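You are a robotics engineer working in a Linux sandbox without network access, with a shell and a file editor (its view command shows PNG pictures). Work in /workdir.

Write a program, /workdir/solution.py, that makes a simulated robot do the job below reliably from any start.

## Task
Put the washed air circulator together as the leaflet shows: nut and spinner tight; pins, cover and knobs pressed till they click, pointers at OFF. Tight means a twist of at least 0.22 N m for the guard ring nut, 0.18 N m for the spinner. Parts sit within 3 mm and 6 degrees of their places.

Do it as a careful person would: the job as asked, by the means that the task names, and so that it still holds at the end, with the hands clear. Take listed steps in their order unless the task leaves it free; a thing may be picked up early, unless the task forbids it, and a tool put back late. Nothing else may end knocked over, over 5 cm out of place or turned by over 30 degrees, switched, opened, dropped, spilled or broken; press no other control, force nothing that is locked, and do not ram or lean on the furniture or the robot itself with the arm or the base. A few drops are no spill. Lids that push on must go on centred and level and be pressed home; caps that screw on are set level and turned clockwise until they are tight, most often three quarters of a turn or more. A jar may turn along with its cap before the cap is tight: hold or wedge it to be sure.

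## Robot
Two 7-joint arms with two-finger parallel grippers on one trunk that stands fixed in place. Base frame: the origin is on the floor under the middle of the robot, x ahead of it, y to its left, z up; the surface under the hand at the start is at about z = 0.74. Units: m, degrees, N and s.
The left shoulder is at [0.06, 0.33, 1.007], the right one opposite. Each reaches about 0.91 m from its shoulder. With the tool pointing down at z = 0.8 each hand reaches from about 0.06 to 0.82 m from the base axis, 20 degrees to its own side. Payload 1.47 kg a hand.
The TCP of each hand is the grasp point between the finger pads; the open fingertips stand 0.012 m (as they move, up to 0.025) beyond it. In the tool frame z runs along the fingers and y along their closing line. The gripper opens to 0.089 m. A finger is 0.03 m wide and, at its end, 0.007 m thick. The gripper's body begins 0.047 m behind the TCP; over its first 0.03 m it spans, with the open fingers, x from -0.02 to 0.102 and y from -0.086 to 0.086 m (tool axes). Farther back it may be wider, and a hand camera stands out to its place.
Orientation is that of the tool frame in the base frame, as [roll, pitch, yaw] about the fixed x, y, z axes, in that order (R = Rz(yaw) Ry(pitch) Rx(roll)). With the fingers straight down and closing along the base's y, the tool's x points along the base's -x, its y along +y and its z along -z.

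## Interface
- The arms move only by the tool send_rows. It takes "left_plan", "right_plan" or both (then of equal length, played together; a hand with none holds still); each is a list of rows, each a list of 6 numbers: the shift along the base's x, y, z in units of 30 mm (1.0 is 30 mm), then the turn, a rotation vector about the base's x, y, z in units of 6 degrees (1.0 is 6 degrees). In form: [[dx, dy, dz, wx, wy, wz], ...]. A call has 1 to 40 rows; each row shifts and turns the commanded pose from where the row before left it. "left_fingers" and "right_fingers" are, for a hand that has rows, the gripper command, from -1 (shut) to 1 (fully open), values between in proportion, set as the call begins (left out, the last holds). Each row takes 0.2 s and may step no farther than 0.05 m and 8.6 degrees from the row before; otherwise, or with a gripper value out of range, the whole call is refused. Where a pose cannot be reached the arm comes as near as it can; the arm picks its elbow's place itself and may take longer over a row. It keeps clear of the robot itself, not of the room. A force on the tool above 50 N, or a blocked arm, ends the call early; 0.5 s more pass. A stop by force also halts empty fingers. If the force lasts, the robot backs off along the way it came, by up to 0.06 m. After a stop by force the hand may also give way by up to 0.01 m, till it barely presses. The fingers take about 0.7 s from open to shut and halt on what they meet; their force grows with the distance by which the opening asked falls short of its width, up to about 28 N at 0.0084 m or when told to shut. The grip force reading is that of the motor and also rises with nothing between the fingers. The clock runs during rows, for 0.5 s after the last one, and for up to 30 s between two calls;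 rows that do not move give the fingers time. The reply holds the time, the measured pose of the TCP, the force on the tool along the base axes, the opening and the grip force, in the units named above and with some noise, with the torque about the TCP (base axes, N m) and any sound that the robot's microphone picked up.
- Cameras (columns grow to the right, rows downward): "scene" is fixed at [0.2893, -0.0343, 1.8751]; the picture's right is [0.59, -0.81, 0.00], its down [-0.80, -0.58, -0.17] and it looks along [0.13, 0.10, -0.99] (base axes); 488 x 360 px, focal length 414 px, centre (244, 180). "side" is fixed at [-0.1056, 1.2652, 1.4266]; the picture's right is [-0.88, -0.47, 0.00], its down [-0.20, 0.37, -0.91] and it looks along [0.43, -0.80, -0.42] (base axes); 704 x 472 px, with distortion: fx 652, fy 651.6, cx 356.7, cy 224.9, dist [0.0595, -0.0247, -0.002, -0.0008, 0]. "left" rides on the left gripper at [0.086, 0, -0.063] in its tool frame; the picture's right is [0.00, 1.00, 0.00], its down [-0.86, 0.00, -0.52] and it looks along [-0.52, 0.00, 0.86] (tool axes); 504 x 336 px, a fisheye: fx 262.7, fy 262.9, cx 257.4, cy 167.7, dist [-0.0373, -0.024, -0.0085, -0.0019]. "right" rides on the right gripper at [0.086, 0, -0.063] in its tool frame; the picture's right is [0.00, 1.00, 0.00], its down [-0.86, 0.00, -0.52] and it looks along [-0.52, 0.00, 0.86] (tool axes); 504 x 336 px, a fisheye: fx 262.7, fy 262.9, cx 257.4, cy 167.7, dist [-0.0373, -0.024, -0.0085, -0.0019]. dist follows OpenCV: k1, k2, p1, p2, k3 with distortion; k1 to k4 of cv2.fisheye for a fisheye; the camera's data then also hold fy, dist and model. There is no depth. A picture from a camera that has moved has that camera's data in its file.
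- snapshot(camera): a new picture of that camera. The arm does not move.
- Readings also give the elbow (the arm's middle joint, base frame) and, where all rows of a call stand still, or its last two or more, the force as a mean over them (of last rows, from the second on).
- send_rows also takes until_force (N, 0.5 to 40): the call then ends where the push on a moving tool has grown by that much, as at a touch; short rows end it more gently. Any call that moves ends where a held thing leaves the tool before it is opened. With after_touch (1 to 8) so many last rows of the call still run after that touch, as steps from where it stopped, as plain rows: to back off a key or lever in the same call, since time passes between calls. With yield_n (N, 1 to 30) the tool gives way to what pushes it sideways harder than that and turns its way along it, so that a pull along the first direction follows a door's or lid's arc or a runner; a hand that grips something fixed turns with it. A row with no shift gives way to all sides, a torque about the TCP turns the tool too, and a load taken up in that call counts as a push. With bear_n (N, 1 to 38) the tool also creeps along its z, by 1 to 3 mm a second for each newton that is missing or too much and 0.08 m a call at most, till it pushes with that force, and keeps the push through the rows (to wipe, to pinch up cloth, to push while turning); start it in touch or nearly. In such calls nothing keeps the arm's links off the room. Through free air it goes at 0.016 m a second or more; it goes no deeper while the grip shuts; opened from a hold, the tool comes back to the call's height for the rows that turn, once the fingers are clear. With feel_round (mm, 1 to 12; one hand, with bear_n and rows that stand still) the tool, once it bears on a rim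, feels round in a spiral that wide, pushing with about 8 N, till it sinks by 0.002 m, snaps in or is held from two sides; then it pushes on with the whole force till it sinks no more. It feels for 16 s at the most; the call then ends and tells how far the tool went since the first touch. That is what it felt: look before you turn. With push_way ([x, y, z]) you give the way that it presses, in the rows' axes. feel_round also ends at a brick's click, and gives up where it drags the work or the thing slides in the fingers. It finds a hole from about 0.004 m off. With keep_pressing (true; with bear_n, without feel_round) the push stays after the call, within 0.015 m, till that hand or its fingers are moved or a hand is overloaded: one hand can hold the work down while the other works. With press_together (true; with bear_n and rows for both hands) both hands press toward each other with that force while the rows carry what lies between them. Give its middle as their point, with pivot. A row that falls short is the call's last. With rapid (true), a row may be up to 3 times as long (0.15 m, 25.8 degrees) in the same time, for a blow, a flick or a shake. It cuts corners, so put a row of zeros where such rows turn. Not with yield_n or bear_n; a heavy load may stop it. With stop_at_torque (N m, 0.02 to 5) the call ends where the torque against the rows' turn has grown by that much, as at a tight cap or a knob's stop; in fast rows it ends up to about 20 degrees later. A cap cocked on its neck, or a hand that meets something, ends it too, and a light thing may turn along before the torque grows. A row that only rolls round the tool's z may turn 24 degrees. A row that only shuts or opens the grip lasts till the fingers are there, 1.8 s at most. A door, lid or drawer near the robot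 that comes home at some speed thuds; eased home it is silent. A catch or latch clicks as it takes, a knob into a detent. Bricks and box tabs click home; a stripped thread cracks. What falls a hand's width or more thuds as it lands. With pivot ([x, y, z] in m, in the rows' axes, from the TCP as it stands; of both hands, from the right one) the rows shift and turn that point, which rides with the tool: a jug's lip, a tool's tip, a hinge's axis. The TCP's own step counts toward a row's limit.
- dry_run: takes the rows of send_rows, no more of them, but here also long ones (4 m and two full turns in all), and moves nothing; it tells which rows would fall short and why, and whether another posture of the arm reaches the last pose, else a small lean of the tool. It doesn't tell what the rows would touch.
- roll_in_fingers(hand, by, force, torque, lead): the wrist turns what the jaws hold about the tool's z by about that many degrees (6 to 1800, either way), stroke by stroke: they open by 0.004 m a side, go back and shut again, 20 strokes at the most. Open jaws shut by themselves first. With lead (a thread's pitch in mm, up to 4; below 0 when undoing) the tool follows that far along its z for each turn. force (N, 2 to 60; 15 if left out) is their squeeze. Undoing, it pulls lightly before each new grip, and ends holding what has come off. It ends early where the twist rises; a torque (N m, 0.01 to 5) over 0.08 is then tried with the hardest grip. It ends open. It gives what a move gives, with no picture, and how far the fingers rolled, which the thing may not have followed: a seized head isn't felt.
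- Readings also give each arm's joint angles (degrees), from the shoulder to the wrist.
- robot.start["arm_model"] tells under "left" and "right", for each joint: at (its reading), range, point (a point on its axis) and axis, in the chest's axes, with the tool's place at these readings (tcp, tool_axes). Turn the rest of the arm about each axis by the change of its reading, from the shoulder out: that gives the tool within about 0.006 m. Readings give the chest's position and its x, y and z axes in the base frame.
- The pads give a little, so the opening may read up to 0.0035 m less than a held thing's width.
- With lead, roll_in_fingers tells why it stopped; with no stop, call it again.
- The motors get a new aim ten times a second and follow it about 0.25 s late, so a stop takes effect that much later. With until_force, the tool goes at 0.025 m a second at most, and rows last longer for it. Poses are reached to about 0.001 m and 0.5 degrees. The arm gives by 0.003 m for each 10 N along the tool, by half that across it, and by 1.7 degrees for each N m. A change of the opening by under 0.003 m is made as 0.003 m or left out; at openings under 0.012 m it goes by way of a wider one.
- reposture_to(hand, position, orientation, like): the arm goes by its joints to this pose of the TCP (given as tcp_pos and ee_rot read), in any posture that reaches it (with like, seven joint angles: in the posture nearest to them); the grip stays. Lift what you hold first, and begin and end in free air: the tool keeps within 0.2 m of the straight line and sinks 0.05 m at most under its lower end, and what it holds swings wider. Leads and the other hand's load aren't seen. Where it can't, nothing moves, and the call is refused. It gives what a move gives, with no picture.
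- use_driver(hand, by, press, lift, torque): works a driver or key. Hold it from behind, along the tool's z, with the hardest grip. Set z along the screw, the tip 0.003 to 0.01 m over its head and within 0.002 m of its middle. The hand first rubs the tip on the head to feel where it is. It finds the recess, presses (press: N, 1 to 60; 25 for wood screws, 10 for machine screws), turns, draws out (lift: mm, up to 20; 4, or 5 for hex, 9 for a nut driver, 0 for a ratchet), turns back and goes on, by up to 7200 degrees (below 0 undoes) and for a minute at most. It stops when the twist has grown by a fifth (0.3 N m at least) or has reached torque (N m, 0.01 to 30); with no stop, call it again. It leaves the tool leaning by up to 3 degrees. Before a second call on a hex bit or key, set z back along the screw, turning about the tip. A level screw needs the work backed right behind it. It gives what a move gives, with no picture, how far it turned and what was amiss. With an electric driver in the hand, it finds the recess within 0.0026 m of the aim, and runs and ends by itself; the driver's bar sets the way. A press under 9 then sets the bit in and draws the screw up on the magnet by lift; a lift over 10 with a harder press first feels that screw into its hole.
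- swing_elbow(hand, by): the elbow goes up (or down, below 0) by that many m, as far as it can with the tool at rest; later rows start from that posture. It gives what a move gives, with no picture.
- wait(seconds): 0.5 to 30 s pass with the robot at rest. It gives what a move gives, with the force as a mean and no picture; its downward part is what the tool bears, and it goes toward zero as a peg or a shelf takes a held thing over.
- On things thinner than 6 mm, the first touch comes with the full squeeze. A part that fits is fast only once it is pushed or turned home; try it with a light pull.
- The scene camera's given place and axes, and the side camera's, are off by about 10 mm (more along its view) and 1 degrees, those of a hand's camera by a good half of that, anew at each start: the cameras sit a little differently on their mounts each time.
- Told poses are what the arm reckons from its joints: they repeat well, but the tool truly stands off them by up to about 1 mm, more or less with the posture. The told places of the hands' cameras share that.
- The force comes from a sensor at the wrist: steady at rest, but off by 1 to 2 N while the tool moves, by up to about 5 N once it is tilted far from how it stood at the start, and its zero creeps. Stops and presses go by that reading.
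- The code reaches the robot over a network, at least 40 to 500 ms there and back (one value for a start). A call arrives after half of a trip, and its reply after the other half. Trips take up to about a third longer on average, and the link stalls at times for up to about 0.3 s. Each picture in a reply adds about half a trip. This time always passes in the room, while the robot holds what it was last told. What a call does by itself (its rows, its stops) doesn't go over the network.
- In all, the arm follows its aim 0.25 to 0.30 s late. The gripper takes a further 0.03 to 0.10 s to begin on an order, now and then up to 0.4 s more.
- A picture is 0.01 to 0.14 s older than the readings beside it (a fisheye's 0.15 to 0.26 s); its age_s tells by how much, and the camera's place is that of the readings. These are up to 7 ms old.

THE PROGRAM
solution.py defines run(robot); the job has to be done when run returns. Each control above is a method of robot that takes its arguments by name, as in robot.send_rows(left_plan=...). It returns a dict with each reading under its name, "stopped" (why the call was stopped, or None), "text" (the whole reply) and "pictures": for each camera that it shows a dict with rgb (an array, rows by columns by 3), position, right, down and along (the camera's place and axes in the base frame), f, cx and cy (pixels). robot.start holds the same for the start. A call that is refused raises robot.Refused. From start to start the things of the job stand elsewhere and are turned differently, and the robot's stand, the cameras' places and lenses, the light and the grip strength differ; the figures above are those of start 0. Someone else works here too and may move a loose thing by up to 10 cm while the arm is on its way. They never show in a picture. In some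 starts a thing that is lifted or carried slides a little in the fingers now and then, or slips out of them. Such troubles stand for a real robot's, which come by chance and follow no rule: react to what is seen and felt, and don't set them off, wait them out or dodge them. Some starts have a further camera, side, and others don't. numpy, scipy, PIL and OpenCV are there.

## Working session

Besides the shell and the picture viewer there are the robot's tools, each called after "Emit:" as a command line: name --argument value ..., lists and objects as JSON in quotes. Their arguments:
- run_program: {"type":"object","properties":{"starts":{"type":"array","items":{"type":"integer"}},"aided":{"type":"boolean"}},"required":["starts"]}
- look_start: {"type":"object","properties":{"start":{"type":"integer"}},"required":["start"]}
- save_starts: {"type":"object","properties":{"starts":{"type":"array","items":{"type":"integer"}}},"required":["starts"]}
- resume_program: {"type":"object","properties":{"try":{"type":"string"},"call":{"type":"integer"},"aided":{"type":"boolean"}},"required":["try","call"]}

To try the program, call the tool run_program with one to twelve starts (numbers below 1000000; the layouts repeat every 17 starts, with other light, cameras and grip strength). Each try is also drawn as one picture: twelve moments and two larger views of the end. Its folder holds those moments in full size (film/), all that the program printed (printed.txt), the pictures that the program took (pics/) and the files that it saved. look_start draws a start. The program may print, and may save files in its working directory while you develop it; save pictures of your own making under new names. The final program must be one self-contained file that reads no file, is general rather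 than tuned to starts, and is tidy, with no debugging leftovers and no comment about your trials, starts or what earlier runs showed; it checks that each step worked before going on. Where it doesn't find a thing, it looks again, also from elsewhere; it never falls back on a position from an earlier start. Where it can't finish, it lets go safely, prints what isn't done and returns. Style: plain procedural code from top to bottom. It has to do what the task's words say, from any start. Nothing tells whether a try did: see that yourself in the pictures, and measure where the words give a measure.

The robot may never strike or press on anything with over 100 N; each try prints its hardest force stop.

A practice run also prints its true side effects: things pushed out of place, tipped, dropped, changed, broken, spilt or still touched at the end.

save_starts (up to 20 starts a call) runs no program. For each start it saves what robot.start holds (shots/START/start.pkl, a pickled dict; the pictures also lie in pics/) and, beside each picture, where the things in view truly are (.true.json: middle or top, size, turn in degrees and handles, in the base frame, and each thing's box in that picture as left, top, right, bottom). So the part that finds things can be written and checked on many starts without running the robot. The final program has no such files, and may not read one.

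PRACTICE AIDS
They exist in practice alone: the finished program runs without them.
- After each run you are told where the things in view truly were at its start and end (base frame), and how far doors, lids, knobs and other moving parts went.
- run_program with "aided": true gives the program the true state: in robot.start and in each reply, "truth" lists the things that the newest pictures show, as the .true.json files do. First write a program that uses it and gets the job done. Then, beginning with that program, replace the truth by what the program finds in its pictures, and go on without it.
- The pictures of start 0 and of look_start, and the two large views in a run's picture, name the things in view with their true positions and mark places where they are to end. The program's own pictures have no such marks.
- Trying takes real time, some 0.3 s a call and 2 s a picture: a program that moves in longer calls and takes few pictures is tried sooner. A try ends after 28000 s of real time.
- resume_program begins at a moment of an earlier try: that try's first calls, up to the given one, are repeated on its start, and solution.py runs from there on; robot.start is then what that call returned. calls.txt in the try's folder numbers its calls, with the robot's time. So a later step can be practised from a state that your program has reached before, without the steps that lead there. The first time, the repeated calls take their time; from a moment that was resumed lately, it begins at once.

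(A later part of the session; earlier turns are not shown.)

View /tmp/a.png

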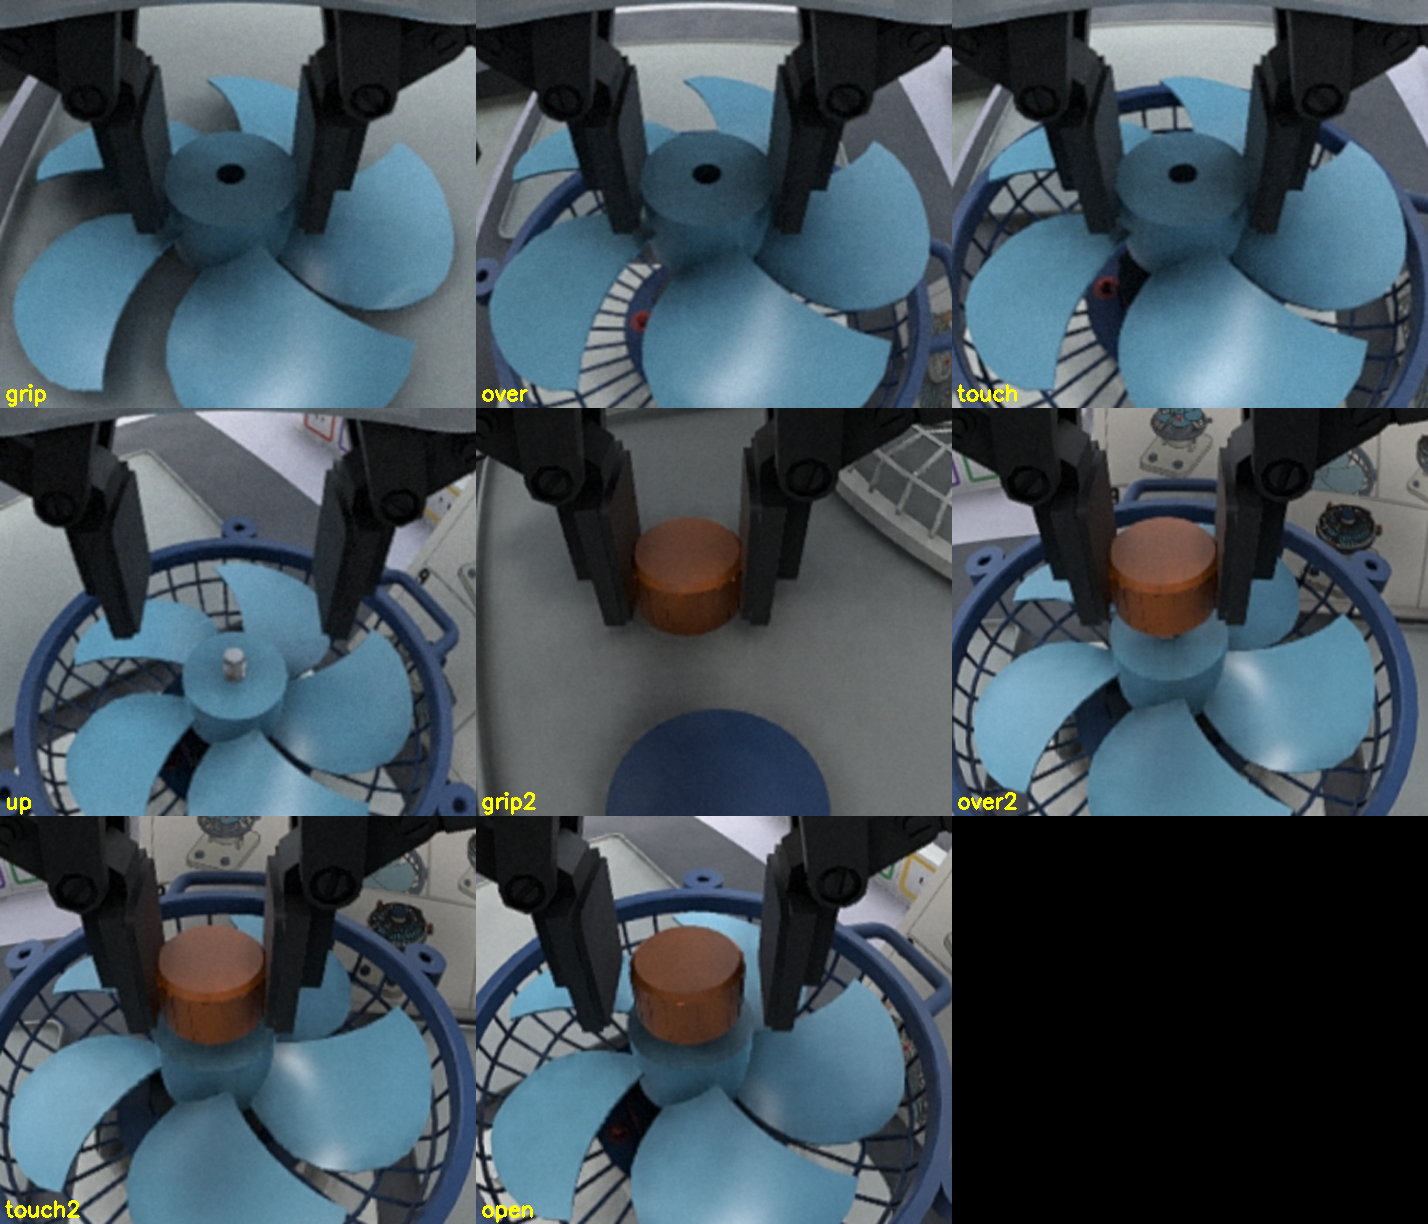

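```bash
cd /workdir; ls; ls dev runs; cat dev/lib1.py; cat dev/res.sh; cat dev/show.py
```

```text
dev
pics
runs
shots
solution.py
start0
dev:
ba.py
cam.py
kin.py
lib0.py
lib1.py
m1.py
m2.py
m3.py
res.sh
show.py

runs:
002_start0
003_start0
004_start0
005_start0
006_start0
007_start0
008_start0
009_start0
010_start0
011_start0
012_start0
013_start0
import numpy as np, cv2, pickle, time
from scipy.spatial.transform import Rotation as Rot
S={}; AIM={}; OUT={}
DOWN=np.diag([-1.,1,-1])
def Rz(a): return Rot.from_euler('z',a,degrees=True).as_matrix()
def ori(yaw,pitch=0): return Rz(yaw)@Rot.from_euler('y',pitch,degrees=True).as_matrix()@DOWN
def upd(r):
    S['r']=r
    for k in r:
        if 'leant' in k or 'reach' in k or k=='heard': print('!!',k,r[k])
    return r
def pose(h):
    r=S['r']; return np.array(r[h+'_tcp_pos'],float), Rot.from_euler('xyz',r[h+'_ee_rot'],degrees=True).as_matrix()
def init(robot):
    S['robot']=robot; upd(robot.start)
    for h in ('left','right'): AIM[h]=pose(h)
def go(h,p,R=None,step=0.04,turn=8,still=0,free=True,**kw):
    p0,R0=AIM[h]; R=R0 if R is None else R; p=np.array(p,float)
    d=p-p0; w=Rot.from_matrix(R@R0.T).as_rotvec(degrees=True)
    n=max(1,int(np.ceil(max(np.linalg.norm(d)/step,np.linalg.norm(w)/turn))))
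    rr=[list(map(float,np.r_[d/n/0.03,w/n/6]))]*n+[[0.]*6]*still
    while rr:
        r=upd(S['robot'].send_rows(**{h+'_plan':rr[:40]},**kw)); rr=rr[40:]
        if r['stopped']: break
    AIM[h]=(p,R)
    if r['stopped'] or (free and np.linalg.norm(pose(h)[0]-p)>0.0015): AIM[h]=pose(h)
    return r
def by(h,d,**kw): return go(h,AIM[h][0]+d,**kw)
def spin(h,a,**kw): return go(h,AIM[h][0],Rz(a)@AIM[h][1],**kw)
def cmd(w): return float(np.clip(w/0.0888*2-1,-1,1))
def grip(h,w,n=1): return upd(S['robot'].send_rows(**{h+'_plan':[[0.]*6]*n,h+'_fingers':cmd(w)}))
def bear(h,f,n=5,**kw):
    r=upd(S['robot'].send_rows(**{h+'_plan':[[0.]*6]*n},bear_n=f,**kw)); AIM[h]=pose(h); return r
def snap(h,name):
    r=S['robot'].snapshot(camera=h); p=r['pictures'][h]; p['read']={k:v for k,v in S['r'].items() if k!='pictures'}; p['truth']=r.get('truth'); OUT[name]=p
    pickle.dump(OUT,open('snaps.pkl','wb'))
STD={'stopped','text','time_s','chest position','chest axes','truth','pictures','arm_model','stops so far','heard'}
def st(tag,h,things=()):
    r=S['r']
    ex=[(k,v) for k,v in r.items() if k not in STD and not k.startswith(('stopped in','left_','right_','left joints','right joints'))]
    print(f"[{tag}] t={r['time_s']} p={r[h+'_tcp_pos']} r={r[h+'_ee_rot']} F={r.get(h+'_mean force',r[h+'_wrist_force'])} T={r[h+'_torque']} o={r[h+'_opening']}",(r['stopped'] or '')[:70],ex or '',
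       *[f"| {t['name']} {t['centre']} {t['yaw']} {t['tilt']}" for t in r.get('truth',[]) if t['name'] in things])
def truth(name,h=None):
    r=S['robot'].snapshot(camera=h or 'scene')
    return [t for t in r['truth'] if t['name']==name]
d=$(ls -d /workdir/runs/$(printf %03d $1)_* | head -1); cut -c1-${2:-240} $d/printed.txt
import sys,pickle,cv2,numpy as np
f=sys.argv[1]
if not f.endswith('.pkl'):
    import glob; f=sorted(glob.glob(f'/workdir/runs/{int(f):03d}_*/snaps.pkl'))[0]
P=pickle.load(open(f,'rb')); ns=sys.argv[2:] or list(P)
full='full' in ns; ns=[n for n in ns if n!='full'] or list(P)
def crop(n):
    im=P[n]['rgb'][::-1,::-1,::-1]
    if not full: im=cv2.resize(im[0:240,107:387],None,fx=1.7,fy=1.7,interpolation=cv2.INTER_CUBIC)
    im=np.ascontiguousarray(im); cv2.putText(im,str(n),(5,im.shape[0]-8),0,0.7,(0,255,255),2); return im
ims=[crop(n) for n in ns]
w=min(3,len(ims))
while len(ims)%w: ims.append(np.zeros_like(ims[0]))
cv2.imwrite('/tmp/a.png',np.vstack([np.hstack(ims[i:i+w]) for i in range(0,len(ims),w)]))
```

```bash
cd /workdir; cat dev/ba.py; cat dev/m3.py; cat dev/kin.py; cat dev/cam.py
```

```text
import numpy as np, cv2, pickle
from scipy.spatial.transform import Rotation as Rot
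from scipy.ndimage import map_coordinates
from scipy.optimize import least_squares
BLUE=np.array([-1.,0,1]); ORANGE=-BLUE; LIGHT=np.ones(3)/3; DARK=-LIGHT; RED=np.array([1.,-.5,-.5]); ANY=np.zeros(3)
def campose(p,m):
    R=np.stack([p['right'],p['down'],p['along']],1); u,_,vt=np.linalg.svd(R); R=u@vt
    return R@Rot.from_rotvec(m[3:]).as_matrix(), p['position']+R@m[:3]
def proj(p,R,c,X):
    d=(X-c)@R; r=np.hypot(d[...,0],d[...,1])+1e-12; t=np.arctan2(r,d[...,2]); k=p['dist']; t2=t*t
    td=np.where(t<1.3,t*(1+t2*(k[0]+t2*(k[1]+t2*(k[2]+t2*k[3])))),9)/r
    return np.stack([p['cx']+p['f']*d[...,0]*td,p['cy']+p['fy']*d[...,1]*td],-1)
def ray(p,R,uv):
    a=(np.asarray(uv,float)-[p['cx'],p['cy']])/[p['f'],p['fy']]; td=np.linalg.norm(a,axis=-1)+1e-12; t=td.copy(); k=p['dist']
    for _ in range(20):
        t2=t*t; t=td/(1+t2*(k[0]+t2*(k[1]+t2*(k[2]+t2*k[3]))))
    return np.concatenate([a*(np.sin(t)/td)[...,None],np.cos(t)[...,None]],-1)@R.T
def circle(x,y,z,r,n=48,a0=0,a1=360):
    a=np.radians(a0+(np.arange(n)+.5)*(a1-a0)/n); N=np.stack([np.cos(a),np.sin(a),0*a],1)
    return np.array([x,y,z])+r*N, np.stack([-N[:,1],N[:,0],0*a],1), N
def line(a,b,N,n=10):
    a,b=np.array(a,float),np.array(b,float); s=(np.arange(n)+.5)/n
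    return a+s[:,None]*(b-a), np.tile((b-a)/np.linalg.norm(b-a),(n,1)), np.tile(np.array(N,float),(n,1))
def sides(x,y,z0,z1,r,c,n=5):
    d=c[:2]-[x,y]; D=np.linalg.norm(d); a=np.arctan2(d[1],d[0]); b=np.arccos(min(r/D,1)); L=[]
    for s in (-1,1):
        N=np.array([np.cos(a+s*b),np.sin(a+s*b),0]); P=np.array([x,y,0])+r*N
        L.append(line(P+[0,0,z0],P+[0,0,z1],N,n))
    return tuple(np.vstack(q) for q in zip(*L))
def hidden(X,c,sol):
    out=np.zeros(len(X),bool); D=c-X
    for x,y,z0,z1,r in sol:
        dz=np.where(abs(D[:,2])<1e-9,1e-9,D[:,2]); ta,tb=(z0+3e-4-X[:,2])/dz,(z1-3e-4-X[:,2])/dz
        t0,t1=np.maximum(np.minimum(ta,tb),0),np.minimum(np.maximum(ta,tb),1)
        P=X[:,:2]-[x,y]; t=np.clip(-(P*D[:,:2]).sum(1)/((D[:,:2]**2).sum(1)+1e-12),t0,t1)
        out|=(t1>t0)&(np.linalg.norm(P+t[:,None]*D[:,:2],axis=1)<r-1e-4)
    return out
def fingermask(p):
    m=np.zeros(p['rgb'].shape[:2],np.uint8)
    cv2.fillPoly(m,[np.array([[60,336],[100,260],[140,200],[185,200],[185,336]]),np.array([[450,336],[420,260],[385,200],[335,200],[335,336]])],1)
    return m
def search(p,R,c,X,T,N,W,half):
    u=proj(p,R,c,X); t=proj(p,R,c,X+1e-4*T)-u; o=proj(p,R,c,X+1e-4*N)-u
    n=np.stack([t[:,1],-t[:,0]],1); n/=np.linalg.norm(n,axis=1,keepdims=True)+1e-12; n*=np.sign((n*o).sum(1))[:,None]
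    s=np.arange(-half-1,half+1.01,0.5); tt=np.stack([-n[:,1],n[:,0]],1)
    if 'flt' not in p: p['flt']=p['rgb'].astype(np.float32); p['mask']=fingermask(p)
    prof=0
    for k in (-1,0,1):
        q=(u[:,None]+s[None,:,None]*n[:,None]+k*tt[:,None]).astype(np.float32)
        prof=prof+cv2.remap(p['flt'],q[...,0],q[...,1],cv2.INTER_CUBIC)/3
    g=prof[:,:-2]-prof[:,2:]
    e=np.where((abs(W).sum(1)>0)[:,None],(g*W[:,None]).sum(2),np.linalg.norm(g,axis=2)/1.7)
    k=np.argmax(e[:,1:-1]*np.exp(-.5*(s[2:-2]/half)**2),1)+1; i=np.arange(len(k))
    a,b,d=e[i,k-1],e[i,k],e[i,k+1]; off=s[1:-1][k]+.5*np.clip(.5*(a-d)/np.minimum(a-2*b+d,-1e-6),-1,1)
    ok=(b>4)&(u[:,0]>5)&(u[:,0]<498)&(u[:,1]>5)&(u[:,1]<330)&(np.hypot(u[:,0]-p['cx'],u[:,1]-p['cy'])<245)
    ui=np.clip(u,0,[503,335]).astype(int); ok&=p['mask'][ui[:,1],ui[:,0]]==0
    return u+off[:,None]*n,n,ok,b
def adjust(P,free,views,halves=(8,6,4,3,2,2),verbose=True):
    """views: (picture, hand, model); model(P,c) -> list of (X,T,N,W,facing), solids"""
    def mount(P,h): return np.array([P[h+k] for k in ('x','y','z','a','b','c')])
    def build(P,p,h,model):
        R,c=campose(p,mount(P,h)); cur,sol=model(P,c)
        X,T,N=(np.vstack([q[0][i] for q in cur]) for i in range(3))
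        return R,c,X,T,N,cur,sol
    for half in halves:
        obs=[]
        for p,h,model in views:
            R,c,X,T,N,cur,sol=build(P,p,h,model)
            W=np.vstack([np.tile(q[1],(len(q[0][0]),1)) for q in cur]); F=np.concatenate([[q[2]]*len(q[0][0]) for q in cur])
            m,n,ok,b=search(p,R,c,X,T,N,W,half)
            face=((c-X)*N).sum(1); ok&=(F*face>=0)&~hidden(X,c,sol)
            obs.append((m[ok],n[ok],ok))
        def res(x):
            Q=dict(P); Q.update(zip(free,x)); out=[]
            for (p,h,model),(m,n,ok) in zip(views,obs):
                R,c,X=build(Q,p,h,model)[:3]; out.append(((proj(p,R,c,X[ok])-m)*n).sum(1))
            return np.concatenate(out+[(x-x0)/0.01])
        x0=np.array([P[k] for k in free])
        s=least_squares(res,x0,loss='cauchy',f_scale=max(0.3,half/6),x_scale=1e-3,max_nfev=12)
        P.update(zip(free,s.x))
    cov=np.linalg.inv(s.jac.T@s.jac)*0.09
    if verbose:
        print('median',np.median(abs(s.fun)).round(3),len(s.fun))
        print('  '.join(f'{k}={P[k]*1000:.2f}({np.sqrt(cov[i,i])*1000:.2f})' for i,k in enumerate(free)))
    ims=[]
    for (p,h,model),(m,n,ok) in zip(views,obs):
        R,c,X=build(P,p,h,model)[:3]; u=proj(p,R,c,X[ok])
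        if not len(u): continue
        lo,hi=u.min(0)-8,u.max(0)+8; k=min(460/(hi-lo).max(),8)
        A=np.array([[k,0,-lo[0]*k],[0,k,-lo[1]*k]]); im=cv2.warpAffine(p['rgb'],A,(460,460),flags=cv2.INTER_CUBIC)
        for a,b in zip(u,m):
            bad=np.linalg.norm(a-b)>0.7
            cv2.circle(im,tuple(np.round((a-lo)*k).astype(int)),1,(255,0,0) if bad else (0,255,0),-1)
        ims.append(im[::-1,::-1])
    return ims
def sheet(ims,f,w=3):
    ims=list(ims)
    while len(ims)%w: ims.append(np.zeros_like(ims[0]))
    cv2.imwrite(f,np.vstack([np.hstack(ims[i:i+w]) for i in range(0,len(ims),w)])[...,::-1])
from ba import *
C=pickle.load(open('../runs/005_start0/close.pkl','rb'))
def px(n,x,y,ox=0,oy=0): return np.array([416-((x-ox+.5)/2.2-.5),287-((y-oy+.5)/2.2-.5)])
pts={'s1':[('pins1',898,788,704,528),('pinstop',1025,1494,704,1056)],
's2':[('pins1',1074,707,704,528),('pinstop',1027,1309,704,1056),('pins2',253,1479,0,1056)],
's3':[('pins1',1217,646,704,528),('pinstop',1029,1136,704,1056),('pins2',370,1304,0,1056),('fronttop',697,684,0,528)],
'l0':[('pins1',936,573,704,528),('pinstop',765,1336,704,1056),('pins2',13,1346,0,1056),('fronttop',562,794,0,528)],
'l1':[('nut',648,281,0,0),('fronttop',208,996,0,528),('front1',783,817,704,528)],
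'hub':[('fronttop',322,781,0,528),('front1',1027,762,704,528)],
'cover':[('spincover',974,378,704,0),('knobs',232,588,0,528)],
}
K=list(pts)
def res(x):
    out=[]
    for i,k in enumerate(K):
        for n,*a in pts[k]:
            R,c=campose(C[n],x[:6]); out+=list(proj(C[n],R,c,x[6+3*i:9+3*i])-px(n,*a))
    return np.r_[out,x[:6]/0.02]
x0=np.r_[np.zeros(6),np.array([[.32,-.165,.76],[.32,-.205,.76],[.32,-.245,.76],[.39,-.2,.75],[.54,-.12,.75],[.49,-.2,.8],[.398,-.03,.762]]).ravel()]
s=least_squares(res,x0,loss='soft_l1',x_scale=1e-3); print(np.round(s.x[:6]*1000,2),np.median(abs(s.fun)))
for i,k in enumerate(K): print(k,np.round(s.x[6+3*i:9+3*i]*1000,1))
P=dict(zip(['Rx','Ry','Rz','Ra','Rb','Rc'],s.x[:6]))
P.update({k:v/1000 for k,v in dict(fx=492,fy=-203,fhr=21,fhi=14,fhz=798,fhb=786,fo=89.5,fz=750,fld=98,flr=9,flz=749,flh=3,fw=0,f2r=66,f2z=778,
 nx=545,ny=-30,nr=24.3,nh=15.5,nz=758,
 sx=463,sy=-45,sr=14.7,sz=761,
 cx=398,cy=-30,cr=21,cz1=759,cz0=752,
 k0x=346,k0y=0,k1x=312,k1y=-109,kr=13,kz=760,
 ox=320,oy=-205,od=40,orr=11,oh=3.3,oz=760).items()})
def cyl(x,y,z0,z1,r,W,c,n=32): return [(circle(x,y,z1,r,n),W,-1),(circle(x,y,z0,r,n),W,1),(sides(x,y,z0,z1,r,c),W,0)]
def front(P,c):
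    x,y=P['fx'],P['fy']
    L=[(circle(x,y,P['fhz'],P['fhr']),LIGHT,0),(circle(x,y,P['fhz'],P['fhi']),DARK,0),(circle(x,y,0.744,P['fo'],72),LIGHT,1),(circle(x,y,P['fz'],P['fo'],72),LIGHT,-1),(circle(x,y,P['f2z'],P['f2r'],72),LIGHT,0)]
    for a in (180,60,-60):
        u,v=x+P['fld']*np.cos(np.radians(a)+P['fw']),y+P['fld']*np.sin(np.radians(a)+P['fw'])
        L+=[(circle(u,v,P['flz'],P['flr'],16,a-120,a+120),LIGHT,-1),(circle(u,v,0.744,P['flr'],16,a-120,a+120),LIGHT,1),(circle(u,v,P['flz'],P['flh'],10),DARK,0)]
    return L,[]
def nut(P,c): return cyl(P['nx'],P['ny'],0.744,P['nz'],P['nr'],DARK,c)+[(circle(P['nx'],P['ny'],P['nz'],P['nh']),LIGHT,1)],[]
def spin(P,c): return cyl(P['sx'],P['sy'],0.744,P['sz'],P['sr'],ORANGE,c),[]
def cov(P,c): return cyl(P['cx'],P['cy'],P['cz0'],P['cz1'],P['cr'],BLUE,c),[]
def k0(P,c): return cyl(P['k0x'],P['k0y'],0.744,P['kz'],P['kr'],BLUE,c),[]
def k1(P,c): return cyl(P['k1x'],P['k1y'],0.744,P['kz'],P['kr'],BLUE,c),[]
def sock(P,c): return sum([[(circle(P['ox'],P['oy']+k*P['od'],P['oz'],P['orr'],24),LIGHT,0),(circle(P['ox'],P['oy']+k*P['od'],P['oz'],P['oh'],12),DARK,0)] for k in (-1,0,1)],[]),[]
V=[(C[n],'R',m) for m,ns in ((front,('fronttop','front1')),(nut,('nut','spincover')),(spin,('spincover',)),(cov,('spincover','knobs')),(k0,('knobs',)),(k1,('knobs','pins1')),(sock,('pins1','pins2','pinstop'))) for n in ns]
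ims=adjust(P,list(P),V,halves=(7,5,4,3,2,2))
sheet([ims[i] for i in (0,1,2,4,5,6,8,10,12)],'/tmp/a.png')
import numpy as np, pickle
from scipy.spatial.transform import Rotation as Rot
from scipy.optimize import least_squares
M=pickle.load(open('/workdir/shots/0/start.pkl','rb'))['arm_model']
CH=np.array([0,0,1.007])
def fk(h,q,pts=False):
    m=M[h]; R=np.eye(3); t=np.zeros(3); P=[]
    for i in range(7):
        a=np.array(m['axis'][i]); a/=np.linalg.norm(a); p=np.array(m['point'][i])
        P.append(R@p+t+CH)
        Ri=Rot.from_rotvec(a*np.radians(q[i]-m['at'][i])).as_matrix()
        t=t+R@(p-Ri@p); R=R@Ri
    out=(R@np.array(m['tcp'])+t+CH, R@np.array(m['tool_axes']).T)
    return out+(np.array(P),) if pts else out
if __name__=='__main__':
    for h in M:
        P=np.array(M[h]['point']); print(h,np.linalg.norm(P[3]-P[1]),np.linalg.norm(P[4]-P[3]),P[6]-P[5],np.array(M[h]['tcp'])-P[6])
        print(np.round(fk(h,[0]*7,True)[2],4),np.round(fk(h,[0]*7)[0],4),np.round(fk(h,[0]*7)[1],3))
        for q4 in (10,15,18,20,22,23,24,25,30,40,150,160,170,180):
            P=fk(h,[0,0,0,q4,0,0,0],True)[2]; print(q4,round(np.linalg.norm(P[4]-P[1]),4),end='; ')
        print()
import numpy as np, cv2
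def project(p,X):
    d=np.asarray(X,float)-p['position']
    x,y,z=d@p['right'],d@p['down'],d@p['along']
    if p.get('model')=='fisheye':
        r=np.hypot(x,y)+1e-12; t=np.arctan2(r,z); k=p['dist']; t2=t*t
        td=t*(1+t2*(k[0]+t2*(k[1]+t2*(k[2]+t2*k[3]))))
        td=np.where(t>1.35,9,td)
        a,b=x/r*td,y/r*td
    else:
        a,b=x/z,y/z
        if 'dist' in p:
            k1,k2,p1,p2,k3=p['dist']; r2=a*a+b*b; g=1+r2*(k1+r2*(k2+r2*k3))
            a,b=a*g+2*p1*a*b+p2*(r2+2*a*a), b*g+p1*(r2+2*b*b)+2*p2*a*b
    return np.stack([p['cx']+p['f']*a,p['cy']+p.get('fy',p['f'])*b],-1)
def plane(p,o,u,v,w,h,res):
    a=(np.arange(w)-w/2+.5)*res; b=(np.arange(h)-h/2+.5)*res
    X=np.array(o)+a[None,:,None]*np.array(u)+b[:,None,None]*np.array(v)
    m=project(p,X).astype(np.float32)
    return cv2.remap(p['rgb'],m[...,0],m[...,1],cv2.INTER_CUBIC)
def save(f,im): cv2.imwrite(f,np.ascontiguousarray(im[...,::-1]))
```

```bash
cd /workdir; python -c "
import cv2,numpy as np
ims=[cv2.imread(f'shots/{i}/pics/000_scene.png') for i in range(17)]
print([im.shape for im in ims][:3])
ims=[cv2.resize(im[30:300,80:420],None,fx=1.15,fy=1.15) for im in ims]
for i,im in enumerate(ims): cv2.putText(im,str(i),(5,25),0,0.9,(0,255,255),2)
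while len(ims)%4: ims.append(ims[0]*0)
cv2.imwrite('/tmp/a.png',np.vstack([np.hstack(ims[i:i+4]) for i in range(0,len(ims),4)]))
"; cat shots/0/pics/000_scene.true.json | head -c 3000; python -c "
import pickle
s=pickle.load(open('/workdir/shots/0/start.pkl','rb'))
print(s['arm_model']); print([k for k in s])"
```

```text
[(360, 488, 3), (360, 488, 3), (360, 488, 3)]
{"time_s": 0.0, "things": [{"name": "fan body", "centre": [0.445, 0.14, 0.82], "size": [0.17, 0.23, 0.161], "yaw": -90.0, "tilt": 0, "foot_top_z": [0.74, 0.901], "box": [178, 144, 270, 217]}, {"name": "rear guard", "centre": [0.477, 0.487, 0.764], "size": [0.189, 0.223, 0.041], "yaw": -90.0, "tilt": 0, "foot_top_z": [0.744, 0.785], "box": [99, 53, 163, 118]}, {"name": "fan impeller", "centre": [0.369, 0.341, 0.757], "size": [0.145, 0.142, 0.026], "yaw": -90.0, "tilt": 0, "foot_top_z": [0.744, 0.77], "box": [124, 126, 170, 175]}, {"name": "front guard", "centre": [0.483, -0.203, 0.771], "size": [0.189, 0.197, 0.054], "yaw": -90.0, "tilt": 0, "foot_top_z": [0.744, 0.798], "box": [303, 194, 376, 264]}, {"name": "guard ring nut", "centre": [0.545, -0.03, 0.751], "size": [0.05, 0.05, 0.014], "yaw": -90.0, "tilt": 0, "foot_top_z": [0.744, 0.758], "box": [286, 168, 305, 187]}, {"name": "spinner", "centre": [0.463, -0.045, 0.753], "size": [0.03, 0.03, 0.018], "yaw": -95.0, "tilt": 0, "foot_top_z": [0.744, 0.762], "box": [277, 198, 288, 210]}, {"name": "centre cover", "centre": [0.398, -0.03, 0.753], "size": [0.042, 0.042, 0.018], "yaw": -90.0, "tilt": 0, "foot_top_z": [0.744, 0.762], "box": [256, 212, 272, 228]}, {"name": "locking pin", "centre": [0.293, -0.158, 0.753], "size": [0.014, 0.014, 0.027], "yaw": 59.0, "tilt": 103, "foot_top_z": [0.741, 0.766], "box": [275, 277, 285, 284]}, {"name": "locking pin", "centre":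 [0.322, -0.234, 0.751], "size": [0.014, 0.014, 0.027], "yaw": -13.0, "tilt": 91, "foot_top_z": [0.744, 0.758], "box": [305, 285, 315, 293]}, {"name": "locking pin", "centre": [0.342, -0.276, 0.751], "size": [0.014, 0.014, 0.027], "yaw": -55.0, "tilt": 91, "foot_top_z": [0.744, 0.758], "box": [321, 291, 332, 296]}, {"name": "control knob", "centre": [0.346, 0.0, 0.752], "size": [0.027, 0.027, 0.017], "yaw": -90.0, "tilt": 0, "foot_top_z": [0.744, 0.761], "box": [238, 224, 249, 234]}, {"name": "control knob", "centre": [0.312, -0.109, 0.752], "size": [0.027, 0.027, 0.017], "yaw": -136.0, "tilt": 0, "foot_top_z": [0.744, 0.761], "box": [263, 259, 274, 269]}, {"name": "guard tray", "centre": [0.44, -0.145, 0.75], "size": [0.33, 0.31, 0.02], "yaw": -90.0, "tilt": 0, "foot_top_z": [0.74, 0.76], "box": [226, 155, 388, 317]}, {"name": "fan leaflet", "centre": [0.705, -0.01, 0.873], "size": [0.42, 0.193, 0.265], "yaw": -90.0, "tilt": 0, "foot_top_z": [0.74, 1.005], "box": [253, 24, 438, 200]}, {"name": "blade tray", "centre": [0.44, 0.425, 0.746], "size": [0.33, 0.31, 0.012], "yaw": -90.0, "tilt": 0, "foot_top_z": [0.74, 0.752], "box": [65, 41, 202, 188]}]}{'left': {'at': [27.92, -5.8, 1.76, 108.58, 0.16, 77.21, -150.37], 'range': [[-175.0, 175.0], [-116.0, 118.0], [-175.0, 175.0], [-3.0, 181.0], [-175.0, 175.0], [-95.0, 178.0], [-175.0, 175.0]], 'point': [[0.06, 0.33, 0.0], [0.06, 0.33, 0.0], [0.0338, 0.3439, 0.2915], [0.0792, 0.318, 0.2968], [0.3843, 0.1442, 0.2966], [0.3843, 0.1442, 0.2966], [0.4504, 0.1066, 0.1996]], 'axis': [[0.0, 0.0, -1.0], [0.4682, 0.8836, 0.0], [0.0893, -0.0473, -0.9949], [0.495, 0.8689, 0.0031], [-0.8477, 0.4821, 0.2212], [0.4944, 0.8692, 0.0003], [-0.0003, -0.0002, 1.0]], 'slides': [False, False, False, False, False, False, False], 'tcp': [0.4505, 0.1067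, 0.0498], 'tool_axes': [[-1.0, -0.0001, -0.0003], [-0.0001, 1.0, 0.0002], [0.0003, 0.0002, -1.0]]}, 'right': {'at': [19.98, -23.54, -2.71, 127.53, -1.1, 75.99, -162.24], 'range': [[-175.0, 175.0], [-116.0, 118.0], [-175.0, 175.0], [-3.0, 181.0], [-175.0, 175.0], [-95.0, 178.0], [-175.0, 175.0]], 'point': [[0.06, -0.33, 0.0], [0.06, -0.33, 0.0], [-0.05, -0.37, 0.2686], [-0.0039, -0.3559, 0.2896], [0.3309, -0.2503, 0.2818], [0.3309, -0.2503, 0.2818], [0.4032, -0.2271, 0.1848]], 'axis': [[0.0, 0.0, 1.0], [-0.3416, 0.9398, 0.0], [-0.3753, -0.1364, 0.9168], [-0.3004, 0.9536, 0.0189], [0.924, 0.2959, -0.2422], [-0.3049, 0.9524, 0.0003], [-0.0003, 0.0003, -1.0]], 'slides': [False, False, False, False, False, False, False], 'tcp': [0.4032, -0.227, 0.035], 'tool_axes': [[-1.0, 0.0001, 0.0003], [0.0001, 1.0, 0.0003], [-0.0003, 0.0003, -1.0]]}}
['stopped', 'text', 'time_s', 'left_tcp_pos', 'left_ee_rot', 'left_wrist_force', 'left_torque', 'left_opening', 'left_grip_force', 'left_joint angles', 'left_elbow', 'right_tcp_pos', 'right_ee_rot', 'right_wrist_force', 'right_torque', 'right_opening', 'right_grip_force', 'right_joint angles', 'right_elbow', 'chest position', 'chest axes', 'pictures', 'arm_model']
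```

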